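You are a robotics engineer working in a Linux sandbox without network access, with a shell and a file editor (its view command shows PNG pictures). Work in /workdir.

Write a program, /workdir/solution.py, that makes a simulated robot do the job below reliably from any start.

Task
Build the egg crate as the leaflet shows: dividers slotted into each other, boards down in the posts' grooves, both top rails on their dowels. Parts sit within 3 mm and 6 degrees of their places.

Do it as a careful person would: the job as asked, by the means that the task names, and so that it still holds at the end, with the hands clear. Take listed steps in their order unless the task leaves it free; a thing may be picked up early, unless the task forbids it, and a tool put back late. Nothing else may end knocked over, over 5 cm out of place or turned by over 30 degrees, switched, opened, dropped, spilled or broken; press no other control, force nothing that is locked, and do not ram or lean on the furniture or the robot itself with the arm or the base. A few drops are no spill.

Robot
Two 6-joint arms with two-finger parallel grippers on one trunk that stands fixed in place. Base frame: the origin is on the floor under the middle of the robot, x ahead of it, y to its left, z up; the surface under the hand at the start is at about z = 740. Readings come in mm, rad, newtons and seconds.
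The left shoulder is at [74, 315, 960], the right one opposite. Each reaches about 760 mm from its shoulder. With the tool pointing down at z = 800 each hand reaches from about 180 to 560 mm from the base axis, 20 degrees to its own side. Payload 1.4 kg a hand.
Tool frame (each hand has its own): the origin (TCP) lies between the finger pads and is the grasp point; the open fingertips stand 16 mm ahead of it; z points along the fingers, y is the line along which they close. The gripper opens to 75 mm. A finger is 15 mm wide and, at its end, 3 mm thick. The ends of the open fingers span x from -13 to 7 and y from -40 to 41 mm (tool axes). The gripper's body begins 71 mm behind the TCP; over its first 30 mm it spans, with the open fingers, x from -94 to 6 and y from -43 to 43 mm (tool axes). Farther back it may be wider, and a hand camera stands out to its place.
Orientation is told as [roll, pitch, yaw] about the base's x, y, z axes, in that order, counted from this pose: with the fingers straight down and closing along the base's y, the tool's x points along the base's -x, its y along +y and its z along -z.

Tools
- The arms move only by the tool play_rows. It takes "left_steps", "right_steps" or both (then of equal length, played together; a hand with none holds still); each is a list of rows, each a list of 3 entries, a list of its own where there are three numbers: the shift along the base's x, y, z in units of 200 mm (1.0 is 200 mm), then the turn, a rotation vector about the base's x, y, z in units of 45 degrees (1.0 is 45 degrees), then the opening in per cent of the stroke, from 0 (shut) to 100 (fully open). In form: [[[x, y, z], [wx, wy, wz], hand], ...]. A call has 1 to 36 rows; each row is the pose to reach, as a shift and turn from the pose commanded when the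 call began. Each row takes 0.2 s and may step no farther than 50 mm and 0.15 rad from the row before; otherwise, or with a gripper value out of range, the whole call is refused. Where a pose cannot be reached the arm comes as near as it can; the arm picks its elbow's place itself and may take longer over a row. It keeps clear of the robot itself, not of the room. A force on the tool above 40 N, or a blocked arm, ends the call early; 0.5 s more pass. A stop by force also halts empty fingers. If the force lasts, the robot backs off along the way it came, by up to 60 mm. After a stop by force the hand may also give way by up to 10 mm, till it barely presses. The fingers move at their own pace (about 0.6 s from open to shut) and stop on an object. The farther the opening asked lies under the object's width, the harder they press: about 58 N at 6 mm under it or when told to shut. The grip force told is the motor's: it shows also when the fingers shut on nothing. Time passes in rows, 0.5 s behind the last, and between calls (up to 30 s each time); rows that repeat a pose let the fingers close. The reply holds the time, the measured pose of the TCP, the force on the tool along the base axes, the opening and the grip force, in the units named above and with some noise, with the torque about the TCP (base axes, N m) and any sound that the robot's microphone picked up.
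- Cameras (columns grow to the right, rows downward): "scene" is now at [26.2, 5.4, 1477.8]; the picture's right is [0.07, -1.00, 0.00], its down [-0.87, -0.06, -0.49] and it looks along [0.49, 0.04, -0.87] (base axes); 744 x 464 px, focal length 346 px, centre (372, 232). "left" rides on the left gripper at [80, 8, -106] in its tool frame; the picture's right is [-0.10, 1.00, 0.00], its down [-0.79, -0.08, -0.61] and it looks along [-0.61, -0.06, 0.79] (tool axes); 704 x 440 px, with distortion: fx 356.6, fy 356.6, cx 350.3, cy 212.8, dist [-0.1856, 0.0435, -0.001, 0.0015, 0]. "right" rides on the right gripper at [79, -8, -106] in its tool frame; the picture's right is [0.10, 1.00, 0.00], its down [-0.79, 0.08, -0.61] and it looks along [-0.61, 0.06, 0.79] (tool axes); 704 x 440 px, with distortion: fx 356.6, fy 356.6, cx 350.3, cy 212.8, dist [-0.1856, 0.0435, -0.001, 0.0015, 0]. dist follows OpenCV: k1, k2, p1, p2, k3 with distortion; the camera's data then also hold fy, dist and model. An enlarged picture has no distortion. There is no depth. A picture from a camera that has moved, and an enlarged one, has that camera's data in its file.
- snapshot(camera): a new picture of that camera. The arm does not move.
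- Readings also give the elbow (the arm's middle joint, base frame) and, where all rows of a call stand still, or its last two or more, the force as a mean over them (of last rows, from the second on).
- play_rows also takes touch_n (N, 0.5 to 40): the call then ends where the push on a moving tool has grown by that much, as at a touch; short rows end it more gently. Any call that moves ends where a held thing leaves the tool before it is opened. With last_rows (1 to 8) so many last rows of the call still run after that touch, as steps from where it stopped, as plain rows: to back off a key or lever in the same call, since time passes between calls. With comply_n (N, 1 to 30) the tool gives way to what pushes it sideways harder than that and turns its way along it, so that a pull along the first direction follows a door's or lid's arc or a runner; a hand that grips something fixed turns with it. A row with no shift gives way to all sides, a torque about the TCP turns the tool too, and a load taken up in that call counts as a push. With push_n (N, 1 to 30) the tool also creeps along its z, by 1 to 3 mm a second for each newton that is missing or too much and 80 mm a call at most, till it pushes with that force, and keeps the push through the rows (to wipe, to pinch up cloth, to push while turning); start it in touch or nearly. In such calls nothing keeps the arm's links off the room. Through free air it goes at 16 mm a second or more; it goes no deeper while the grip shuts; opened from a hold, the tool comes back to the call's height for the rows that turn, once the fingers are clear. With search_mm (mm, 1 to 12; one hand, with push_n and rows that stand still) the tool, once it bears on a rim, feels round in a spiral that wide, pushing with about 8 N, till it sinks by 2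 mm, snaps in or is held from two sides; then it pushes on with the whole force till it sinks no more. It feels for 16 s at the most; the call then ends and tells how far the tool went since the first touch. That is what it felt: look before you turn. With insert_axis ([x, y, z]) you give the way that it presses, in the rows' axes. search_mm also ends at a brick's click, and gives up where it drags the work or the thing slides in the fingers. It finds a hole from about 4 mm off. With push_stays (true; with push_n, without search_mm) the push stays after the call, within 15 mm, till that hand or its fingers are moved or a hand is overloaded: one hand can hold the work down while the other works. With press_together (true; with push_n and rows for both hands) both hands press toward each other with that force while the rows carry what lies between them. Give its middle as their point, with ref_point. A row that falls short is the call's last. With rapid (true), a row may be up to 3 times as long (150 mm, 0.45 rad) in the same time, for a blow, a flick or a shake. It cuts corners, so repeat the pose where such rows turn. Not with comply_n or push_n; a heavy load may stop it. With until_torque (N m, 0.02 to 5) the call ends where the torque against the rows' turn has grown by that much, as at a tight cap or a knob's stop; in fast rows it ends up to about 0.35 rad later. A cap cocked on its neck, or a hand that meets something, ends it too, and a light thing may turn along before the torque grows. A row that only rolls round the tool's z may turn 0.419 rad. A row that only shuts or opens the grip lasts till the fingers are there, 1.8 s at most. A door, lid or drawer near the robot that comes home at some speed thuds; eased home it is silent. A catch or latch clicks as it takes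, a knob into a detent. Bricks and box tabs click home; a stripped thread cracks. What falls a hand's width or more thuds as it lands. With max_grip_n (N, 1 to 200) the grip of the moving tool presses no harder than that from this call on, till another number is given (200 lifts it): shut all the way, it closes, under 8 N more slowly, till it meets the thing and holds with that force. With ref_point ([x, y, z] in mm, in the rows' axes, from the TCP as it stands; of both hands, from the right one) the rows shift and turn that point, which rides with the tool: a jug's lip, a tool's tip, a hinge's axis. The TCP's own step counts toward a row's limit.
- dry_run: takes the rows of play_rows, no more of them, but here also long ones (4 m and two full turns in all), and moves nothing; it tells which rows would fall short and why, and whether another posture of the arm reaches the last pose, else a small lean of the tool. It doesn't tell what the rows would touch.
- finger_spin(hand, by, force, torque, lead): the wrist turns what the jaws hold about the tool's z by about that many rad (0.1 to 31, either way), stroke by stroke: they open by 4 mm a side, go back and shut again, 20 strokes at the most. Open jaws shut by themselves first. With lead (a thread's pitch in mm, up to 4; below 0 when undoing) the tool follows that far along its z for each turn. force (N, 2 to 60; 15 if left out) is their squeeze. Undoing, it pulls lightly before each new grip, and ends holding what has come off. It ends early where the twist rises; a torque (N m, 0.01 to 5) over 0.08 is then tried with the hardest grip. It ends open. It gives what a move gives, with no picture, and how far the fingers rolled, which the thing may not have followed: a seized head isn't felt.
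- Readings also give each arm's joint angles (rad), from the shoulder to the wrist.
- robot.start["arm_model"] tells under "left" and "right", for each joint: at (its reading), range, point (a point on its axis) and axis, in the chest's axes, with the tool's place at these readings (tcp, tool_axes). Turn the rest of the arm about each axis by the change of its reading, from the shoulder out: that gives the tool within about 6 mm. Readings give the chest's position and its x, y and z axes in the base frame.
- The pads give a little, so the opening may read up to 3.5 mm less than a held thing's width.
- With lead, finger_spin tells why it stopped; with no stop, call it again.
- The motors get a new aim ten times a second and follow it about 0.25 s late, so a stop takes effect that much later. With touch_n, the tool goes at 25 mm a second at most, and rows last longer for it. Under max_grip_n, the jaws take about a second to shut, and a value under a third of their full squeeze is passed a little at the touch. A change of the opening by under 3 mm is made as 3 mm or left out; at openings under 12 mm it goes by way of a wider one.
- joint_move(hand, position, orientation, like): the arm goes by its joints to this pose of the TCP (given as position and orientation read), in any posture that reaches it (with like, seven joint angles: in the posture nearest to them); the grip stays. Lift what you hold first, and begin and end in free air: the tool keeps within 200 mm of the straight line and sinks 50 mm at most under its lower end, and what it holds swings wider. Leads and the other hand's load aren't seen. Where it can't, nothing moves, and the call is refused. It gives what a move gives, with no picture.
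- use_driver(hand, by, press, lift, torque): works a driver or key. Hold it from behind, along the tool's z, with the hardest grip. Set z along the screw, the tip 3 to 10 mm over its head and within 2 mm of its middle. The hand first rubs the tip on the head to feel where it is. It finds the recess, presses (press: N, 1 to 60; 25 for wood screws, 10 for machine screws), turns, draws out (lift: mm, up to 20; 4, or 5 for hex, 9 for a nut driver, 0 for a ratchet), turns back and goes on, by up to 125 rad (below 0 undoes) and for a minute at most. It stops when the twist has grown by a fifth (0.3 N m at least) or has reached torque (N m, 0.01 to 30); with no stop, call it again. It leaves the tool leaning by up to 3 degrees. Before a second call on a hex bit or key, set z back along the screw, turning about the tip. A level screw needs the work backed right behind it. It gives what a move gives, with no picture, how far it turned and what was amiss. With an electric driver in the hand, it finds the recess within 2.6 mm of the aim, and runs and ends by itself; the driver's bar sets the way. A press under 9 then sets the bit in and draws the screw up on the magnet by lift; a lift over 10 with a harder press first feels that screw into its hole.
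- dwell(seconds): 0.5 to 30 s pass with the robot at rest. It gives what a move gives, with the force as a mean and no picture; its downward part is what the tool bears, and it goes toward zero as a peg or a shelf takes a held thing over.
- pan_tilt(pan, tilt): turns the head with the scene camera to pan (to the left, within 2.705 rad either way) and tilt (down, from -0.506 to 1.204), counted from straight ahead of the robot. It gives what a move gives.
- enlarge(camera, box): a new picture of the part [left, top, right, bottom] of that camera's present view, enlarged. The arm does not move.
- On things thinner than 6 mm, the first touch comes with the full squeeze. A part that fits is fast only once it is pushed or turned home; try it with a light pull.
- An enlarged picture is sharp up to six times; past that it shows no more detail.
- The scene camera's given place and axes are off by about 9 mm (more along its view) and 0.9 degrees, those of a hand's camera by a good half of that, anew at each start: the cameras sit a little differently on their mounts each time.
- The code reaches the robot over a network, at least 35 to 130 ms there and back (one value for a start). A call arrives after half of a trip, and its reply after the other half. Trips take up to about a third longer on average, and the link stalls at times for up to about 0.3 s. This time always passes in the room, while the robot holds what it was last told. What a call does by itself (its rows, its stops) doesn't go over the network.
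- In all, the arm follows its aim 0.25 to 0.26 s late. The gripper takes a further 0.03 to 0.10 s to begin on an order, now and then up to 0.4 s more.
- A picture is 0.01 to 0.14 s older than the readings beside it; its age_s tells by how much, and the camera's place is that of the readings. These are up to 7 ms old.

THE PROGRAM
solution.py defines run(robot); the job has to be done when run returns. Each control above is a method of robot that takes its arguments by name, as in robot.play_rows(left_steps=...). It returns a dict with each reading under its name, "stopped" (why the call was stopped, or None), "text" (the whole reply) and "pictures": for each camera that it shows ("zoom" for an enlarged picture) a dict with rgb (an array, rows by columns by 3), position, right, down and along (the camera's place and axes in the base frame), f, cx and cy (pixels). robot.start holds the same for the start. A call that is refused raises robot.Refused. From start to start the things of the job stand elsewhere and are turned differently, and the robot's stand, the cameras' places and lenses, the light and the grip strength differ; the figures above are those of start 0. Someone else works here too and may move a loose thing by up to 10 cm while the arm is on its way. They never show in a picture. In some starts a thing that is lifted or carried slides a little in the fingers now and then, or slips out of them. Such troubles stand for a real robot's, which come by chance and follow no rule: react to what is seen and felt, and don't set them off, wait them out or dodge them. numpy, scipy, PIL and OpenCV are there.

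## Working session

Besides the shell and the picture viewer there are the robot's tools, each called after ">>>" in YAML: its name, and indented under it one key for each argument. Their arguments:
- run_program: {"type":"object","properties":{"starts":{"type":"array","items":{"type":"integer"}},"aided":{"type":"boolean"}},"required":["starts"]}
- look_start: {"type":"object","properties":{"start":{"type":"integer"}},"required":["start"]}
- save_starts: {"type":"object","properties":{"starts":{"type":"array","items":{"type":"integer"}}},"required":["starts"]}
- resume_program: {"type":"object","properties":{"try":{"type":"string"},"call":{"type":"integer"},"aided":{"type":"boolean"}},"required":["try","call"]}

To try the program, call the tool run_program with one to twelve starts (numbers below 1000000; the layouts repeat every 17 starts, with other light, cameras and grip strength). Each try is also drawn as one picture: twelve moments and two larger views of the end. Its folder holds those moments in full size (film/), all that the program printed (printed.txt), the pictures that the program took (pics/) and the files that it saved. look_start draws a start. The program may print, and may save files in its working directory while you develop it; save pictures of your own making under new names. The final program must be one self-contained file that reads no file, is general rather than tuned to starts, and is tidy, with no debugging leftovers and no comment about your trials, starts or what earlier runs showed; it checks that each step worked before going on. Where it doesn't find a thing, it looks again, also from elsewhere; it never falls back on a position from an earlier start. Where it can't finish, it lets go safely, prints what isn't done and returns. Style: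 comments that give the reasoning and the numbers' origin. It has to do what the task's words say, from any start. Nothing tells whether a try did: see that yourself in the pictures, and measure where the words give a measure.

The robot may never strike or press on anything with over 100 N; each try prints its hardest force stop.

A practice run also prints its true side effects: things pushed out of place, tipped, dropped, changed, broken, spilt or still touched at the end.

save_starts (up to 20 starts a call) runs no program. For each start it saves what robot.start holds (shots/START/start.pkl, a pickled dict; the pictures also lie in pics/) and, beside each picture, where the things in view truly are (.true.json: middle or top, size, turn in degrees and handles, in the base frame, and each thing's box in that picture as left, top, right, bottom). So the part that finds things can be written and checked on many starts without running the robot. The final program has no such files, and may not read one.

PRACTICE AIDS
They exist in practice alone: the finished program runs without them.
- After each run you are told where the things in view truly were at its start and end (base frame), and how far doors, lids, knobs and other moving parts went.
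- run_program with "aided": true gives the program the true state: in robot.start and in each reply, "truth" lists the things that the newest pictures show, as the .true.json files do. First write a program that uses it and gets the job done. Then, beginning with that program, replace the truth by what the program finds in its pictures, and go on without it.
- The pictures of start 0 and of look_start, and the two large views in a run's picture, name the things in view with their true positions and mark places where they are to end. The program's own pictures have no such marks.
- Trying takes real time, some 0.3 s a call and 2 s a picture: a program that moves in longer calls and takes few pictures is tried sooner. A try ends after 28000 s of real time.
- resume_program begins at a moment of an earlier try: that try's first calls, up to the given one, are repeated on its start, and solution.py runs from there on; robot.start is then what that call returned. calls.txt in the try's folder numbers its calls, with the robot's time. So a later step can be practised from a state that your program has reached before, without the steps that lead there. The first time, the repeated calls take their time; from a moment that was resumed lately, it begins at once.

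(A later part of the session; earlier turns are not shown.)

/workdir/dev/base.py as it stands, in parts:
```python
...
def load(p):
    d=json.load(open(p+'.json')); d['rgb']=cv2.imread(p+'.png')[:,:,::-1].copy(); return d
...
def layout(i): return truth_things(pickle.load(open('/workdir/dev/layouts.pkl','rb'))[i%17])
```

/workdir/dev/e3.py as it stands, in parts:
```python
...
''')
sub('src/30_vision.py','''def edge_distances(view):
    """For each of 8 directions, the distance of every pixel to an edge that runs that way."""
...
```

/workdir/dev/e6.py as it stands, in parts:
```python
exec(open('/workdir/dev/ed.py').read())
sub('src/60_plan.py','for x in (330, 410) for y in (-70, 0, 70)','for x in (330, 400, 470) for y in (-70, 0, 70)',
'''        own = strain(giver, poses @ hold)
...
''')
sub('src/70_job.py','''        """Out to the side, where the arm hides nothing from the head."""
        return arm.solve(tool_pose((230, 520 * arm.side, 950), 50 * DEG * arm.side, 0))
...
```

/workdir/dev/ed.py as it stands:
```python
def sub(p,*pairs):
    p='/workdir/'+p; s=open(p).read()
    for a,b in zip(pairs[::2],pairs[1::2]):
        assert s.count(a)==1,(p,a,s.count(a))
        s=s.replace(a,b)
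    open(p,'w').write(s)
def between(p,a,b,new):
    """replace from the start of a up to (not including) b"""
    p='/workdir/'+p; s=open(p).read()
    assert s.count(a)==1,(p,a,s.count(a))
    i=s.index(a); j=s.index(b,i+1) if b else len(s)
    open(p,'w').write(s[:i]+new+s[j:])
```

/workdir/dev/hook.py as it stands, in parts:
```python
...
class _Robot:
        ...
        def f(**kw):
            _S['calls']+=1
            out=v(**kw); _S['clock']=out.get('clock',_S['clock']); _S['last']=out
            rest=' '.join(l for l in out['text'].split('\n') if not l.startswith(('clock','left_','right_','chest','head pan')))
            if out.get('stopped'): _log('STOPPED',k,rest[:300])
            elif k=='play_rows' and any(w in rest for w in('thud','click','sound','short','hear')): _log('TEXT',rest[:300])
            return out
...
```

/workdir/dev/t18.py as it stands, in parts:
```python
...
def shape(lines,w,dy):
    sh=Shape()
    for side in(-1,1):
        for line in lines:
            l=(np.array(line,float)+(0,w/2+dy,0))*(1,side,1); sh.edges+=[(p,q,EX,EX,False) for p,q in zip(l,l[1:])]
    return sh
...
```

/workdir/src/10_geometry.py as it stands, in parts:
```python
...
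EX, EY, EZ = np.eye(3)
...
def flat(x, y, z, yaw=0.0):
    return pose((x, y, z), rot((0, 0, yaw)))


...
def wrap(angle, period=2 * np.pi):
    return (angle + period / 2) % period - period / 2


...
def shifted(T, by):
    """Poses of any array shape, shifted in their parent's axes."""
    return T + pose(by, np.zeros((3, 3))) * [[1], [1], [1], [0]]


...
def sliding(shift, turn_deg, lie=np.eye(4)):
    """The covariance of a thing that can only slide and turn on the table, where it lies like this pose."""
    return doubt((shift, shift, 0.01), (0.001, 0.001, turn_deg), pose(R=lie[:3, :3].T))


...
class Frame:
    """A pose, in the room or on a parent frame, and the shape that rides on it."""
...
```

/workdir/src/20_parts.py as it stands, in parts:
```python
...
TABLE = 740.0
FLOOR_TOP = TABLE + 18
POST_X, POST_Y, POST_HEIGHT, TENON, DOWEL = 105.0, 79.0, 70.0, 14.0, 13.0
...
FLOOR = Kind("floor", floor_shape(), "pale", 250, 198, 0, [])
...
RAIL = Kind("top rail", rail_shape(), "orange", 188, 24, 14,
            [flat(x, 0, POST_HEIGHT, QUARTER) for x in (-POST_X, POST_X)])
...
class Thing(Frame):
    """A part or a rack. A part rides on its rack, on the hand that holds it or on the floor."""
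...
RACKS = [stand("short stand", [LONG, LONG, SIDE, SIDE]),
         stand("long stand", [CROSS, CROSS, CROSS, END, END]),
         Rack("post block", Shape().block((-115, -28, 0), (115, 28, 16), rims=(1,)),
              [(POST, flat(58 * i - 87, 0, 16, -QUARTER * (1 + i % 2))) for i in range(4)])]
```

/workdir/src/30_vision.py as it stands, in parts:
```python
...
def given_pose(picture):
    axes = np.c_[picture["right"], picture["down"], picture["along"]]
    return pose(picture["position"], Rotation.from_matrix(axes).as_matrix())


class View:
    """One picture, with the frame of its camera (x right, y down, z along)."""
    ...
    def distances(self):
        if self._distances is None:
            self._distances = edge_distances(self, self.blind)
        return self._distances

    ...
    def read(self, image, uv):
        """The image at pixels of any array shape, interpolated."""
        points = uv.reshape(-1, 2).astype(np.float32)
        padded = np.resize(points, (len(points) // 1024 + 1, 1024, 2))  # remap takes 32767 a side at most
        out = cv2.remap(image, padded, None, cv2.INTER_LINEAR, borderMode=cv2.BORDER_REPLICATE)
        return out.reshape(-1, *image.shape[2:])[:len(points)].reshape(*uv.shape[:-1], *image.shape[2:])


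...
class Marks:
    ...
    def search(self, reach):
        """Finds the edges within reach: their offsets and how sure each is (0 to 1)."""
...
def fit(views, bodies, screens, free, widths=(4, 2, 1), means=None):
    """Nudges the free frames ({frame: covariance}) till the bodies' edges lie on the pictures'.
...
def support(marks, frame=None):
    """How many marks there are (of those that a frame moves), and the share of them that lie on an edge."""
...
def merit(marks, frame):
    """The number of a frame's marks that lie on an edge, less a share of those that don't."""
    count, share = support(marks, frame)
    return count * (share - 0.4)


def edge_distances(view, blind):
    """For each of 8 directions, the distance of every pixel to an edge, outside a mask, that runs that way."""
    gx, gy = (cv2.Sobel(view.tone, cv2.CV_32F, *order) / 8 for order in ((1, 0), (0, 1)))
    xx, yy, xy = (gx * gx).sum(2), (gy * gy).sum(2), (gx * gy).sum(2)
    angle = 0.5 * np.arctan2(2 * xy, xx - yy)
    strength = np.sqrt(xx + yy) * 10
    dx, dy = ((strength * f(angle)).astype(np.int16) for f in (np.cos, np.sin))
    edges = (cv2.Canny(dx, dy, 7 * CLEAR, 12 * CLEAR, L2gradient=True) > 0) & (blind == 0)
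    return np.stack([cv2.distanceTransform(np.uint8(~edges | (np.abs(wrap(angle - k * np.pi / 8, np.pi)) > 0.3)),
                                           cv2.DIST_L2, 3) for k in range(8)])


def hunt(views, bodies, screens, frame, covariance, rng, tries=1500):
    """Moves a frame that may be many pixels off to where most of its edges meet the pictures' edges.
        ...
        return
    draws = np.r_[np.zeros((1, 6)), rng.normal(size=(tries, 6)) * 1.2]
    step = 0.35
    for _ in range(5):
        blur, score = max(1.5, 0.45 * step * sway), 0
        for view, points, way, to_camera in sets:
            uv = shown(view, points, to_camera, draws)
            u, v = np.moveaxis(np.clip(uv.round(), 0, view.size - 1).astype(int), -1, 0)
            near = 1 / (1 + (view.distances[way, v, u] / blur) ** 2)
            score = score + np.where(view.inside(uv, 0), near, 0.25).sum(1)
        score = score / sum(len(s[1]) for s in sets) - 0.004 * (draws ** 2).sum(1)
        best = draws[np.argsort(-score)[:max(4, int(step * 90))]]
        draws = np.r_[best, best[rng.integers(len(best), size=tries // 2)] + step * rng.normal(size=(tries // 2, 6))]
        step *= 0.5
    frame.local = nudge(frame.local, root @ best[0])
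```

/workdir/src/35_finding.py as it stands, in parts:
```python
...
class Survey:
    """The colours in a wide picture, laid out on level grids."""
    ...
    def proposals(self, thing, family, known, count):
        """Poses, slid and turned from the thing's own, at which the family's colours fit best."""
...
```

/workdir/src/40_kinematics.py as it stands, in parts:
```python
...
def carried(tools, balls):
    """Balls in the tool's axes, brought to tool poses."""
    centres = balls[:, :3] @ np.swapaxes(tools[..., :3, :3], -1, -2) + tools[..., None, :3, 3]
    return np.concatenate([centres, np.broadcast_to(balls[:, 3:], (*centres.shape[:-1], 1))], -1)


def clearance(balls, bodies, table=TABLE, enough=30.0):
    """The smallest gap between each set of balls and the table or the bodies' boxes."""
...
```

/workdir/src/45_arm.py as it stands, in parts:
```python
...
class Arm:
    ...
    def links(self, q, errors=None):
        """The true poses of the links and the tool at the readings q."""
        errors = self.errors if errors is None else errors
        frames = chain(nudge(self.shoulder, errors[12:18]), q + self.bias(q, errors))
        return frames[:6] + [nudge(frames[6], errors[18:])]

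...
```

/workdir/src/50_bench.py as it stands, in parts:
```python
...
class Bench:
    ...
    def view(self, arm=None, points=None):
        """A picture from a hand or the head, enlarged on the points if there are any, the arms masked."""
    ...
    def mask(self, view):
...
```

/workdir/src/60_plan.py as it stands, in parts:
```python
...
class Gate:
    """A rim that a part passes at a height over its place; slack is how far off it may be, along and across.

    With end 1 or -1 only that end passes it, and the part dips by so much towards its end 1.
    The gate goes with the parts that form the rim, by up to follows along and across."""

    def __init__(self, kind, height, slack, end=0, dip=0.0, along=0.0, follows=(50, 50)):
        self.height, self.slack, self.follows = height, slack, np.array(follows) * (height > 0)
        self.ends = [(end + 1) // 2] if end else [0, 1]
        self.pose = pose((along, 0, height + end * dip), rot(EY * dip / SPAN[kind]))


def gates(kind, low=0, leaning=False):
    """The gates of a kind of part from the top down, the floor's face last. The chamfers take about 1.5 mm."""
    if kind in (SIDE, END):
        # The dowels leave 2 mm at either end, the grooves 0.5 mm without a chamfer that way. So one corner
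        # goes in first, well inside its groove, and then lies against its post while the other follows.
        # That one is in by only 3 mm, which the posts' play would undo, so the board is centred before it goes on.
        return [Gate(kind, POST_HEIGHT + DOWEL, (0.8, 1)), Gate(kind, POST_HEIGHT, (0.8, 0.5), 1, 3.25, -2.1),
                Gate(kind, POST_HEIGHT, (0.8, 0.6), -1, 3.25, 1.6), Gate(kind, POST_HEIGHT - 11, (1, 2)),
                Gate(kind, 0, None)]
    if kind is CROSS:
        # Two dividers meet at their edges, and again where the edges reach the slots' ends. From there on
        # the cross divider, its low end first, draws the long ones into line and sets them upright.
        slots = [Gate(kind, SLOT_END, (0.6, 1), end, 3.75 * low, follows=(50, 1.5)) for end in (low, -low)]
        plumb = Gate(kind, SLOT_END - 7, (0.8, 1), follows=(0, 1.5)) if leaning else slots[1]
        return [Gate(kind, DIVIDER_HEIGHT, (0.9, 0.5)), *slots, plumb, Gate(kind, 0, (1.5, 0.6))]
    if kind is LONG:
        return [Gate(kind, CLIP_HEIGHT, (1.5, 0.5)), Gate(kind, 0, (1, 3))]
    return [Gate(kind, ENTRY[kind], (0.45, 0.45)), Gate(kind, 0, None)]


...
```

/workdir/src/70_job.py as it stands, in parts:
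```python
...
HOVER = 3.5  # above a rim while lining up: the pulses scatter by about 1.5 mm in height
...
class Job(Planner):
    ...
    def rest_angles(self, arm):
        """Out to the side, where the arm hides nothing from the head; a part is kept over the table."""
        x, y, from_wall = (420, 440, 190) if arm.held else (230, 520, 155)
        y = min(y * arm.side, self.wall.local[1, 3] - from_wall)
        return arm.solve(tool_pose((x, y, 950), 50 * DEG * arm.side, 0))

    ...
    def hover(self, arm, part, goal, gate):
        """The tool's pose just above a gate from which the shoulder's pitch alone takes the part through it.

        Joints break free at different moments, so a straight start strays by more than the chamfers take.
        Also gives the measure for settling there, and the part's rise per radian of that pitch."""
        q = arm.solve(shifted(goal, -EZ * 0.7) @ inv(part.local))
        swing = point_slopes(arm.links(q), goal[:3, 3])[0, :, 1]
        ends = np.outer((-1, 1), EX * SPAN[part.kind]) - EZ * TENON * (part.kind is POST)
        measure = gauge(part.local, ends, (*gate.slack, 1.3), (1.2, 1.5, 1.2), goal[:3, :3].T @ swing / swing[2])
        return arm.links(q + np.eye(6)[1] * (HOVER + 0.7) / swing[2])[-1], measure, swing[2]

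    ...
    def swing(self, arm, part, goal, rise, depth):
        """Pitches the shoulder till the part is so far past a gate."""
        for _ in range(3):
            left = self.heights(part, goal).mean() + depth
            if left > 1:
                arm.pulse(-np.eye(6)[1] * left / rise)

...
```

View /workdir/runs/030_start98/film.png

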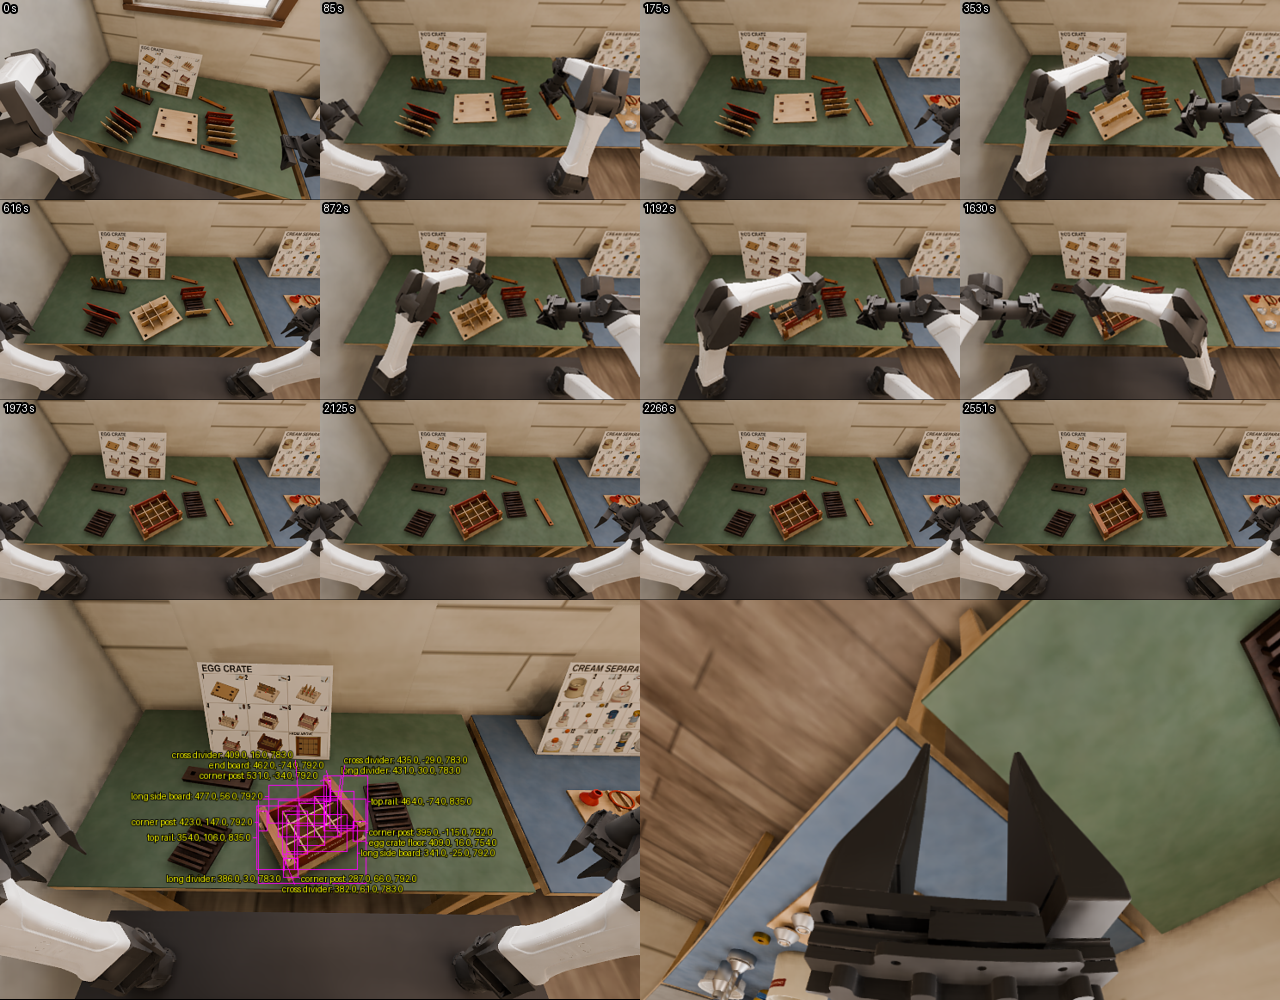

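```bash
cd /workdir; sed -n 3p runs/030_start98/log.txt; sed -n 38,44p runs/030_start98/log.txt | cut -c1-200; cat src/35_finding.py src/37_fallen.py; sed -n 110,160p src/20_parts.py
```

```text
  11   10.6    kit [('floor', '[462.5 29.7 -86.7]', '0.95'), ('short stand', '[364.2 338.5 -109.2]', '0.76'), ('long stand', '[494.5 -216.4 -83.2]', '0.75'), ('post block', '[614.2 339.1 -100.0]', '0.81'), ('top rail', '[366.6 -219.2 90.3]', '0.97'), ('top rail', '[366.6 -219.2 90.3]', '0.97')]
  55   97.7    pick top rail
  55   97.7     grip right top rail 
  61  111.0         seek moved top rail [-4.4 -5.6 0.0 -0.0 -0.0 -0.6]
  61  111.0         seek moved top rail [-13.4 -25.0 0.0 0.0 0.0 3.3]
  61  111.0      look#13 1.2s 670/0.70 58/1.00 top r 105/0.24[0.0 0.0 0.0] @[365.0 -222.1 88.9] z789.0
  61  111.0      look RAISED Changed the top rail is not where it was
  61  111.0  recover 
# ----------------------------------------------------------------------------
# Finding things anywhere on the table: colour proposes, edges decide
# ----------------------------------------------------------------------------
# Mean and spread of log(red/green), log(blue/green) and log(green), each less the table's own
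# figure, which takes out the light and the camera's cast.
COLOURS = {"table": ((0.0, 0.0, -0.1), (0.05, 0.12, 0.45)),
           "pale": ((0.22, 0.08, 0.45), (0.05, 0.08, 0.17)),
           "wood": ((0.31, -0.12, 0.2), (0.09, 0.22, 0.35)),
           "orange": ((0.48, -0.12, 0.03), (0.1, 0.2, 0.22)),
           "brown": ((0.8, -0.95, -0.95), (0.18, 0.38, 0.5)),
           "red": ((1.2, -0.2, -1.0), (0.36, 0.32, 0.6)),
           "dark": ((0.35, 0.05, -1.6), (0.25, 0.3, 0.6))}
CELL = 5.0
GRID_X, GRID_Y = np.arange(60, 900, CELL), np.arange(-800, 800, CELL)  # all that the arms can reach


def grid_points(z):
    x, y = np.meshgrid(GRID_X, GRID_Y, indexing="ij")
    return np.stack([x, y, np.full_like(x, z)], -1)


def on_grid(chart, points):
    i = np.clip(((points[..., 0] - GRID_X[0]) / CELL).round().astype(int), 0, len(GRID_X) - 1)
    j = np.clip(((points[..., 1] - GRID_Y[0]) / CELL).round().astype(int), 0, len(GRID_Y) - 1)
    return chart[i, j]


def colour_shares(view, table):
    """How likely each pixel is to show each colour, and its tint. Of the pixels in table, most show the table."""
    log = np.log(cv2.GaussianBlur(view.rgb.astype(np.float32), (0, 0), 0.7) + 6)
    tint = np.dstack([log[..., 0] - log[..., 1], log[..., 2] - log[..., 1], log[..., 1]])
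    # The green table is the least red thing there.
    sample = view.read(tint, table)
    greenness = -2 * sample[:, 0] - sample[:, 1]
    tint -= np.median(sample[greenness >= np.quantile(greenness, 0.6)], 0)
    odds = {name: (1 + (((tint - mean) / sd) ** 2).sum(2) / 8) ** -5 / np.prod(sd) ** 0.5
            for name, (mean, sd) in COLOURS.items()}
    total = sum(odds.values()) + 0.02
    share = {name: (value / total).astype(np.float32) for name, value in odds.items()}
    # Pale, wood and orange shade into each other with the light, and any colour beats the table's.
    alike = {"pale": share["wood"], "wood": share["pale"], "orange": share["wood"] + share["brown"]}
    shares = {name: 0.75 * (share[name] + 0.5 * alike.get(name, 0)) + 0.25 * (1 - share["table"]) for name in COLOURS}
    return {**shares, "table": share["table"]}, tint


class Survey:
    """The colours in a wide picture, laid out on level grids."""

    def __init__(self, view):
        self.view, self.levels = view, {}
        ahead = grid_points(TABLE)[(GRID_X > 300) & (GRID_X < 700)][:, np.abs(GRID_Y) < 480].reshape(-1, 3)
        self.shares, tint = colour_shares(view, view.project(ahead))
        # The next table is nearer to this one's green than to any other colour, but bluer by 0.3 to 0.45.
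        blue = view.read(tint[..., 1], view.project(grid_points(TABLE))) > 0.18
        green = ((self.level("table", TABLE) > 0.5) & ~blue).astype(np.uint8)
        green = cv2.morphologyEx(green, cv2.MORPH_OPEN, np.ones((3, 3)))
        # The kit may cut the table's face into several patches.
        _, labels, stats, _ = cv2.connectedComponentsWithStats(green)
        areas = np.r_[0, stats[1:, cv2.CC_STAT_AREA]]
        patches = (areas > areas.max() / 12)[labels].astype(np.uint8)
        self.top = cv2.fillConvexPoly(np.zeros_like(green), cv2.convexHull(cv2.findNonZero(patches)), 1)
        self.bright = (tint[..., 2] > -0.45) * (1 - self.shares["table"])

    def level(self, colour, z):
        if (colour, z) not in self.levels:
            uv = self.view.project(grid_points(z))
            self.levels[colour, z] = self.view.read(self.shares[colour], uv) * self.view.inside(uv, 0)
        return self.levels[colour, z]

    def left_end(self):
        return GRID_Y[self.top.any(0)].max()

    def open_table(self, things):
        """How far each cell is from the table's edge and from what isn't kit and too bright for a shadow."""
        points = grid_points(TABLE + 0.5)
        kit = hidden(self.view.camera.world[:3, 3], points.reshape(-1, 3), things, inset=-12).reshape(self.top.shape)
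        foreign = (self.view.read(self.bright, self.view.project(points)) > 0.5) & ~kit
        foreign = cv2.morphologyEx(foreign.astype(np.uint8), cv2.MORPH_OPEN, np.ones((5, 5)))
        # The drawings on the leaflet are dark, and up to 100 mm wide.
        foreign = cv2.morphologyEx(foreign, cv2.MORPH_CLOSE, np.ones((21, 21)))
        return cv2.distanceTransform(np.pad((self.top & (1 - foreign))[1:-1, 1:-1], 1), cv2.DIST_L2, 3) * CELL

    def proposals(self, thing, family, known, count):
        """Poses, slid and turned from the thing's own, at which the family's colours fit best."""
        base = flat(*thing.world[:2, 3], 0)
        taken = {}
        probes = []
        for part in family:
            if part.kind.colour:
                for (x, y, z), weight in colour_probes(part.kind, inv(base) @ part.world):
                    z = 4 * round(z / 4)
                    if z not in taken:
                        points = grid_points(z).reshape(-1, 3)
                        taken[z] = hidden(self.view.camera.world[:3, 3], points, known).reshape(self.top.shape)
                    chart = np.where(taken[z], np.float32(0.25), self.level(part.kind.colour, z))
                    probes.append((x, y, weight * np.pad(chart, 40)))
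        yaws = np.arange(0, 360, 5) * DEG
        scores = np.zeros((len(yaws), *self.top.shape), np.float32)
        for score, yaw in zip(scores, yaws):
            for x, y, chart in probes:
                i = 40 + round((x * np.cos(yaw) - y * np.sin(yaw)) / CELL)
                j = 40 + round((x * np.sin(yaw) + y * np.cos(yaw)) / CELL)
                score += chart[i:i + len(GRID_X), j:j + len(GRID_Y)]
        scores *= self.top
        found = []
        for _ in range(count):
            k, i, j = np.unravel_index(scores.argmax(), scores.shape)
            found.append((flat(GRID_X[i], GRID_Y[j], 0, yaws[k]) @ inv(base) @ thing.world, scores[k, i, j]))
            same = np.abs(wrap(yaws - yaws[k], np.pi)) < 17 * DEG
            scores[same, max(i - 4, 0):i + 5, max(j - 4, 0):j + 5] = 0
        return found


def colour_probes(kind, T):
    """Points that show a part's colour (weights that sum to 1) and points just beside it that don't."""
    size, middle = np.where(kind.size, kind.size, 8), kind.middle[:3, 3]
    up = np.abs(T[2, :3]).argmax()
    steps = [midpoints(extent, int(np.clip(extent / 22, 1, 7))) for extent in size]
    # Only the upper part of an upright board shows behind its neighbour.
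    depths = [7, 22, 37] if kind is POST and up == 2 else [min(7, size[up] / 2)]
    steps[up] = np.sign(T[2, up]) * (size[up] / 2 - np.array(depths))
    inner = np.stack(np.meshgrid(*steps), -1).reshape(-1, 3)
    outer = []
    for axis in range(3):
        if axis != up and size[axis] > 20:
            for side in (-1, 1):
                beside = list(steps)
                beside[axis] = [side * (size[axis] / 2 + 12)]
                outer.append(np.stack(np.meshgrid(*beside), -1).reshape(-1, 3))
    return ([(p, 1 / len(inner)) for p in apply(T, inner + middle)]
            + [(p, -0.8 / len(outer) / len(edge)) for edge in outer for p in apply(T, edge + middle)])


def search(survey, thing, family, known, rng, count=4):
    """Puts a thing, with its family, where it fits the pictures best. Tells whether enough of its edges show."""
    results = []
    for proposal, score in survey.proposals(thing, family, known, count):
        if results and score < 0.6 * results[0][3]:
            break
        thing.local = proposal
        loose = sliding(7, 3.5, proposal)
        hunt([survey.view], family, known + family, thing, loose, rng, tries=600)
        marks, _ = fit([survey.view], family, known + family, {thing: loose}, widths=(2, 1))
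        results.append((merit(marks, thing), support(marks, thing)[1], thing.local, score))
    _, share, thing.local, _ = max(results, key=lambda result: result[0])
    # A rail's few edges fit many things; most of a rack's are dark on dark.
    return share > (0.7 if thing.kind is RAIL else 0.42)
# ----------------------------------------------------------------------------
# Finding a part that has fallen: it may lie any way round, on or between the other things
# ----------------------------------------------------------------------------
def first_hits(view, pixels, bodies):
    """How far along the view each pixel meets a body or else the table, which body (or -1), and where."""
    T = view.camera.world
    rays = view.rays(pixels) @ T[:3, :3].T
    depth, owner = (TABLE - T[2, 3]) / np.minimum(rays[:, 2], -1e-3), np.full(len(rays), -1)
    for i, body in enumerate(bodies):
        back = inv(body.world)
        start, scale = apply(back, T[:3, 3]), 1 / (back[:3, :3] @ rays.T + 1e-9)
        for box in body.shape.boxes:
            t = (box - start)[:, :, None] * scale
            enter, leave = np.minimum(*t).max(0), np.maximum(*t).min(0)
            hit = (enter < leave) & (enter > 0) & (enter < depth)
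            depth[hit], owner[hit] = enter[hit], i
    return depth, owner, T[:3, 3] + rays * depth[:, None]


def height_chart(bodies):
    """The height of the highest thing over each cell of the table."""
    chart = np.full((len(GRID_X), len(GRID_Y)), TABLE, np.float32)
    boxes = [apply(body.world, box_points(*box, 1e3)) for body in bodies for box in body.shape.boxes]
    for points in sorted(boxes, key=lambda points: points[:, 2].max()):
        cells = ((points[:, 1::-1] - (GRID_Y[0], GRID_X[0])) / CELL).round().astype(np.int32)
        cv2.fillConvexPoly(chart, cv2.convexHull(cells), float(points[:, 2].max()))
    return chart


@cache
def box_faces(kind):
    """Points on a part's main box, about its middle, with their normals and their shares of the broadest face."""
    rows = []
    for axis, side in product(range(3), (-1, 1)):
        ticks = [midpoints(extent, min(int(extent / 14) + 1, 8)) for extent in kind.size]
        ticks[axis] = [side * kind.size[axis] / 2]
        points = list(product(*ticks))
        rows += [(*p, *side * np.eye(3)[axis], kind.size.min() / kind.size[axis] / len(points)) for p in points]
    return np.array(rows, np.float32)


class Clues:
    """What a view shows beyond the known things: a part's colour in place of another, and unexplained edges."""

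    def __init__(self, view, kind, known, screens, open_table):
        self.view, self.kind = view, kind
        pixels = np.stack(np.meshgrid(*(np.arange(0, n, 2.0) for n in view.size)), -1)
        hits = first_hits(view, pixels, known + screens)
        depth, owner, spots = (hit.reshape(*pixels.shape[:2], -1).squeeze() for hit in hits)
        clear = view.inside(pixels, 0)
        table = clear & (owner < 0) & (on_grid(open_table, spots) > 10)
        shares, _ = colour_shares(view, pixels[table if table.any() else clear])
        shares = {name: share[::2, ::2] for name, share in shares.items()}
        self.gain = (shares[kind.colour] - shares["table"]) * table
        for i, thing in enumerate(known):
            self.gain += (shares[kind.colour] - shares[thing.kind.colour or "dark"]) * (owner == i)
        self.depth = np.where(clear, depth, 0)
        explained = np.zeros_like(view.blind)
        u, v = Marks(view, known, known + screens, pitch=2).uv.round().astype(int).T
        explained[v, u] = 1
        foreign = cv2.resize(((owner < 0) & ~table | (owner >= len(known))).astype(np.uint8), view.size)
        self.distances = edge_distances(view, view.blind | foreign | cv2.dilate(explained, np.ones((5, 5))))
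        outline = Shape().block(-kind.size / 2, kind.size / 2).samples
        self.outline = outline[outline[:, 13] % int(kind.size.max() / 14) == 0].astype(np.float32)

    def score(self, poses, blur):
        """For poses of the main box's middle; about 1 each for a whole face of its colour and for all its edges."""
        to_camera = (inv(self.view.camera.world) @ poses).astype(np.float32)
        R, t = to_camera[:, :3, :3].transpose(0, 2, 1), to_camera[:, None, :3, 3]
        sight = unit(-t @ to_camera[:, :3, :3])[:, 0]

        def shown(points):
            local = points @ R + t
            uv = self.view.pixels(local)
            u, v = np.moveaxis(np.clip(uv, 0, self.view.size - 2).round().astype(int), -1, 0)
            inside = np.abs(uv - np.stack([u, v], -1)).max(-1) < 1
            return uv, u, v, inside & (local[..., 2] < self.depth[v // 2, u // 2] + 8)

        faces = box_faces(self.kind)
        _, u, v, seen = shown(faces[:, :3])
        colour = (self.gain[v // 2, u // 2] * seen * np.maximum(sight @ faces[:, 3:6].T, 0)) @ faces[:, 6]
        uv, u, v, seen = shown(self.outline[:, :3])
        seen &= np.maximum(sight @ self.outline[:, 6:9].T, sight @ self.outline[:, 9:12].T) > 0
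        along = self.view.pixels((self.outline[:, :3] + self.outline[:, 3:6]) @ R + t) - uv
        way = np.round(np.arctan2(-along[..., 0], along[..., 1]) * 8 / np.pi).astype(int) % 8
        width = np.maximum(blur * self.view.f[0] / np.abs(t[..., 2]), 1.2)
        near = 1 / (1 + (self.distances[way, v, u] / width) ** 2)
        return colour + 2 * ((near - 0.25) * seen).mean(1)


def locate(kind, clues, chart, open_table, last, reach, rng, count=40000):
    """The pose that explains the clues best, and its score. last is where the part was, reach how far it may have got.

    Tumbled poses are let down on the chart of heights; the best of them then climb in ever smaller steps."""
    middle, hull = last @ kind.middle, box_faces(kind)[:, :3]
    broad = SQUARE_TURNS[np.abs(SQUARE_TURNS[:, 2, kind.size.argmin()]).argmax()]
    tilts = rng.normal(size=(count, 3)) * (1, 1, 0) * rng.choice((0.01, 0.15, 0.4, 1.0), (count, 1))
    turn = Rotation.from_rotvec(tilts) * Rotation.from_rotvec(np.outer(rng.uniform(0, 2 * np.pi, count), EZ))
    poses = np.tile(middle, (count, 1, 1))
    poses[:, :3, :3] = turn.as_matrix() @ broad
    poses[:, :2, 3] += rng.normal(size=(count, 2)) * reach

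    def lowest(poses):
        """How far each pose is above the things under it, and above the table."""
        points = hull @ poses[:, :3, :3].transpose(0, 2, 1) + poses[:, None, :3, 3]
        return (points[..., 2] - on_grid(chart, points)).min(1), points[..., 2].min(1) - TABLE

    def stirred(poses, step):
        out = poses.copy()
        size = step * rng.uniform(0.2, 1.3, (len(poses), 1)) * (rng.random((len(poses), 6)) < 0.6)
        twists = rng.normal(size=(len(poses), 6)) * size
        # A turn about each axis moves the farthest corner by about a step.
        out[:, :3, :3] = poses[:, :3, :3] @ Rotation.from_rotvec(
            twists[:, 3:] * 2 / np.maximum(np.roll(kind.size, 1), np.roll(kind.size, 2))).as_matrix()
        out[:, :3, 3] += np.einsum("nij,nj->ni", poses[:, :3, :3], twists[:, :3])
        return out

    def worth(poses, blur):
        batches = np.array_split(poses, len(poses) // 4000 + 1)
        scores = np.concatenate([sum(clue.score(batch, blur) for clue in clues) for batch in batches])
        over, above = lowest(poses)
        away = np.linalg.norm((poses - middle)[:, :2, 3], axis=1)
        unlikely = (on_grid(open_table, poses[:, :3, 3]) < 10) + 0.1 * np.log1p((away / reach) ** 2)
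        return scores - unlikely - 0.02 * (np.maximum(over - 6, 0) + 3 * np.maximum(-above - 1, 0))

    # Some have dropped straight down, and some have slipped in between the things.
    poses[:count // 8] = stirred(np.tile(middle, (count // 8, 1, 1)), 10)
    over, above = lowest(poses)
    poses[:, 2, 3] -= over + (above - over) * np.clip(rng.uniform(-2, 1.5, count), 0, 1)
    poses[0] = middle
    for blur, seeds in zip((8, 8, 6, 5, 4, 3, 2, 1.5, 1, 0.7), (300, 300, 200, 120, 80, 50, 30, 20, 12, 8)):
        poses = poses[np.argsort(-worth(poses, blur))[:seeds]]
        for _ in range(3):
            family = np.concatenate([poses, stirred(np.tile(poses, (3000 // seeds, 1, 1)), 1.5 * blur)])
            scores = worth(family, blur).reshape(-1, seeds)
            poses = family[scores.argmax(0) * seeds + np.arange(seeds)]
    scores = scores.max(0)
    return poses[scores.argmax()] @ inv(kind.middle), scores.max()
    def __init__(self, kind, local, parent=None):
        super().__init__(local, kind.shape, parent, kind.name)
        self.kind, self.place = kind, None
        self.restless = False  # whether it may jump by more than a fit can follow
        self.fallen = False
        self.doubt = self.wander = sliding(1.5, 0.5)  # now, and what comes on top by the next look

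    def lying(self):
        """The pose on a level at height 0 in which it lies on the side that now faces down most."""
        R = SQUARE_TURNS[(SQUARE_TURNS[:, 2] @ self.world[2, :3]).argmax()]
        middle = R @ self.kind.middle[:3, 3]
        return pose((-middle[0], -middle[1], -(self.shape.boxes @ R[2]).min()), R)

    def over_table(self):
        """The heights of its main box's corners, the lowest first."""
        box = box_points(-self.kind.size / 2, self.kind.size / 2, 1e3)
        return np.sort(apply(self.world @ self.kind.middle, box)[:, 2]) - TABLE

    def rest_on_table(self):
        lie = self.lying()
        level = self.world @ inv(lie)
        self.parent, self.local, self.restless = None, flat(*level[:2, 3], TABLE, yaw_of(level)) @ lie, False
        self.doubt, self.wander = sliding(4, 3, lie), sliding(1.5, 0.5, lie)


class Rack:
    """A kind of rack: its shape and what stands in it, as (kind, pose in the rack)."""

    def __init__(self, name, shape, stock):
        self.name, self.shape, self.stock, self.colour = name, shape, stock, None


def stand(name, kinds):
    """A plate of 8 with a pair of ribs every 38, which leaves a board 0.7 of play a side."""
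    half = 19 * len(kinds)
    shape, stock = Shape().block((-60, -half, 0), (60, half, 8), rims=(1,)), []
    for i, kind in enumerate(kinds):
        y, gap = 38 * i + 19 - half, kind.size[1] / 2 + 0.7
        for side in (-1, 1):
            near, far = sorted((y + side * gap, y + side * (gap + 8)))
            shape.block((-50, near, 8), (50, far, 22), rims=(1,))
        stock.append((kind, flat(0, y, 8)))
    return Rack(name, shape, stock)


RACKS = [stand("short stand", [LONG, LONG, SIDE, SIDE]),
         stand("long stand", [CROSS, CROSS, CROSS, END, END]),
         Rack("post block", Shape().block((-115, -28, 0), (115, 28, 16), rims=(1,)),
              [(POST, flat(58 * i - 87, 0, 16, -QUARTER * (1 + i % 2))) for i in range(4)])]
```

View /workdir/runs/030_start98/pics/009_scene.png

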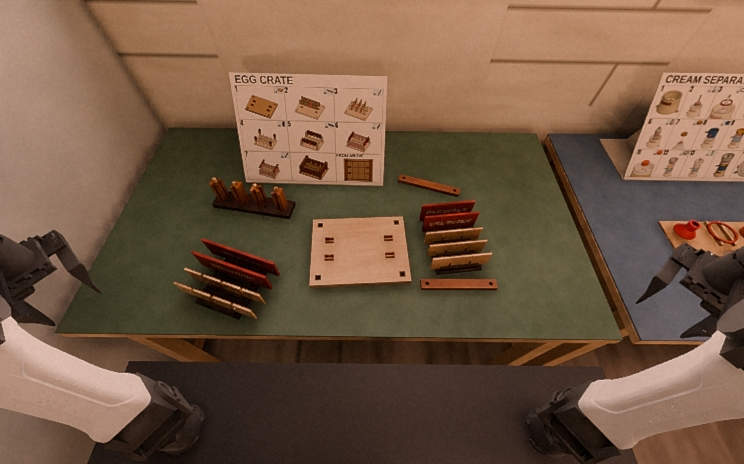

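```bash
cd /workdir; export OMP_NUM_THREADS=1; cat > dev/e.py <<'E'
exec(open('/workdir/dev/ed.py').read())
between('src/35_finding.py','''    results = []
    for proposal, score in survey''','''    # A rail's few edges''','''    results = []
    for proposal, score in survey.proposals(thing, family, known, count):
        if results and score < 0.6 * results[0][3]:
            break
        thing.local = proposal
        loose = sliding(7, 3.5, proposal)
        hunt([survey.view], family, known + family, thing, loose, rng, tries=600)
        marks, _ = fit([survey.view], family, known + family, {thing: loose}, widths=(2, 1))
        # The edges may draw the second rail onto the first.
        middle = np.r_[thing.shape.boxes[0].mean(0), 0]
        if clearance(carried(thing.world, middle[None]), known, table=0) > 0:
            results.append((merit(marks, thing), support(marks, thing)[1], thing.local, score))
    _, share, thing.local, _ = max(results, key=lambda result: result[0], default=(0, 0, thing.local, 0))
''')
sub('src/60_plan.py',
'''    The gate goes with the parts that form the rim, by up to follows along and across."""

    def __init__(self, kind, height, slack, end=0, dip=0.0, along=0.0, follows=(50, 50)):
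        self.height, self.slack, self.follows = height, slack, np.array(follows) * (height > 0)
''','''    The gate goes with the parts that form the rim, by up to follows along and across.
    The part comes down on an arc, and is to be in line when it is late mm past the rim."""

    def __init__(self, kind, height, slack, end=0, dip=0.0, along=0.0, follows=(50, 50), late=0.7):
        self.height, self.slack, self.late, self.follows = height, slack, late, np.array(follows) * (height > 0)
''',
'''Gate(kind, POST_HEIGHT - 11, (1, 2)),''','''Gate(kind, POST_HEIGHT - 11, (1, 2), late=3),''')
sub('src/70_job.py',
'''shifted(goal, -EZ * 0.7) @ inv''','''shifted(goal, -EZ * gate.late) @ inv''',
'''(HOVER + 0.7) / swing[2]''','''(HOVER + gate.late) / swing[2]''')
sub('src/30_vision.py','''near = 1 / (1 + (view.distances[way, v, u] / blur) ** 2)''','''near = 1 / (1 + (view.distances[way, v, u] / blur) ** 2)''',
'''    return np.stack([cv2.distanceTransform(np.uint8(~edges | (np.abs(wrap(angle - k * np.pi / 8, np.pi)) > 0.3)),
                                           cv2.DIST_L2, 3) for k in range(8)])
''','''    return np.stack([cv2.distanceTransform(np.uint8(~edges | (np.abs(wrap(angle - k * np.pi / 8, np.pi)) > 0.3)),
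                                           cv2.DIST_L2, 3) for k in range(8)]).clip(0, view.size.sum())
''')
E
python3 dev/e.py; awk 'length>120' src/*.py
cat > dev/t42.py <<'E'
exec(open('/workdir/dev/base.py').read())
class R: Refused=KeyError
st=pickle.load(open('/workdir/shots/0/start.pkl','rb'))
ds=sorted(glob.glob('/workdir/runs/02[3579]_start*')+glob.glob('/workdir/runs/030_start*'))[int(sys.argv[1])::2]
for d in ds:
    i=int(d.split('start')[1]); f=sorted(glob.glob(d+'/pics/00[1-9]_scene.json'))[0]
    pic=load(f[:-5]); r=R(); r.start=st; b=Job(r)
    for a in b.arms: a.q=b.rest_angles(a); a.hand.local=a.links(a.q)[-1]
    b.head=Frame(given_pose(pic)); wide=View(pic,b.head); b.mask(wide); survey=Survey(wide); T=layout(i); s=''; bad=False
    for kind in [FLOOR,*RACKS,RAIL,RAIL]:
        thing=Thing(kind,flat(0,0,FLOOR_TOP if kind is FLOOR else TABLE)); family=[thing]+[Thing(k,l,thing) for k,l in kind.stock]
        ok=search(survey,thing,family,b.things,b.rng); b.things+=family
        c=[t for t in T if t.kind is kind]
        if c:
            t=min(c,key=lambda t:np.linalg.norm((t.world-thing.world)[:2,3])); T.remove(t); e=np.linalg.norm((t.world-thing.world)[:2,3])
            s+=' %s%.0f'%('' if ok else 'NO',e); bad|=(not ok) or e>35
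    if bad or i==98: print(d[-12:],s,flush=True)
print('done',len(ds))
E
(timeout 570 python3 dev/t42.py 0 > dev/o1.txt 2>&1 &) ; timeout 570 python3 dev/t42.py 1 > dev/o2.txt 2>&1; sleep 8; cat dev/o1.txt dev/o2.txt
```

```text
Traceback (most recent call last):
  File "/workdir/dev/t42.py", line 6, in <module>
    i=int(d.split('start')[1]); f=sorted(glob.glob(d+'/pics/00[1-9]_scene.json'))[0]
                                  ~~~~~~~~~~~~~~~~~~~~~~~~~~~~~~~~~~~~~~~~~~~~~~~^^^
IndexError: list index out of range
/030_start98  9 17 9 17 9 6
done 24
```

```bash
cd /workdir; grep -n "STOPPED" -B7 -A8 runs/030_start100/log.txt | cut -c1-260 | head -75
```

```text
(no output)
```

```bash
cd /workdir; export OMP_NUM_THREADS=1; sed -i 's/^for d in ds:/for d in [d for d in ds if glob.glob(d+"\/pics\/00[1-9]_scene.json")]:/' dev/t42.py; timeout 500 python3 dev/t42.py 0; ls -d runs/*_start* | wc -l; grep -n "STOPPED\|RAISED\|meet" runs/030_start100/log.txt | cut -c1-260; cat runs/030_start100/printed.txt
```

```text
/025_start35  38 37 48 53 37 40
/025_start39  31 33 27 41 29 26
done 25
133
636:1267 1366.9     TEXT right hand out of reach, approached as far as the arm can: row 6 (row 6: the arm would meet the robot's body; short by 9.0 mm and 0.0 rad) right joints allow a turn about the tool's z of: [0.0, -2.618]
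637:1267 1366.9    grip RAISED Halt the right arm met something on its way
699:1351 1479.1     TEXT right hand out of reach, approached as far as the arm can: row 7 (row 7: the arm would meet the robot's body; short by 7.0 mm and 0.0 rad) right joints allow a turn about the tool's z of: [3.142, 0.0]
700:1351 1479.1    grip RAISED Halt the right arm met something on its way
736:1383 1530.4     TEXT right hand out of reach, approached as far as the arm can: row 3 (row 3: the arm would meet the robot's body; short by 4.0 mm and 0.0 rad) right joints allow a turn about the tool's z of: [0.0, -2.793]
The right arm stopped: it would meet the robot
Trouble: the right arm met something on its way
The right arm stopped: it would meet the robot
Trouble: the right arm met something on its way
The right arm stopped: it would meet the robot
The crate is built.
```

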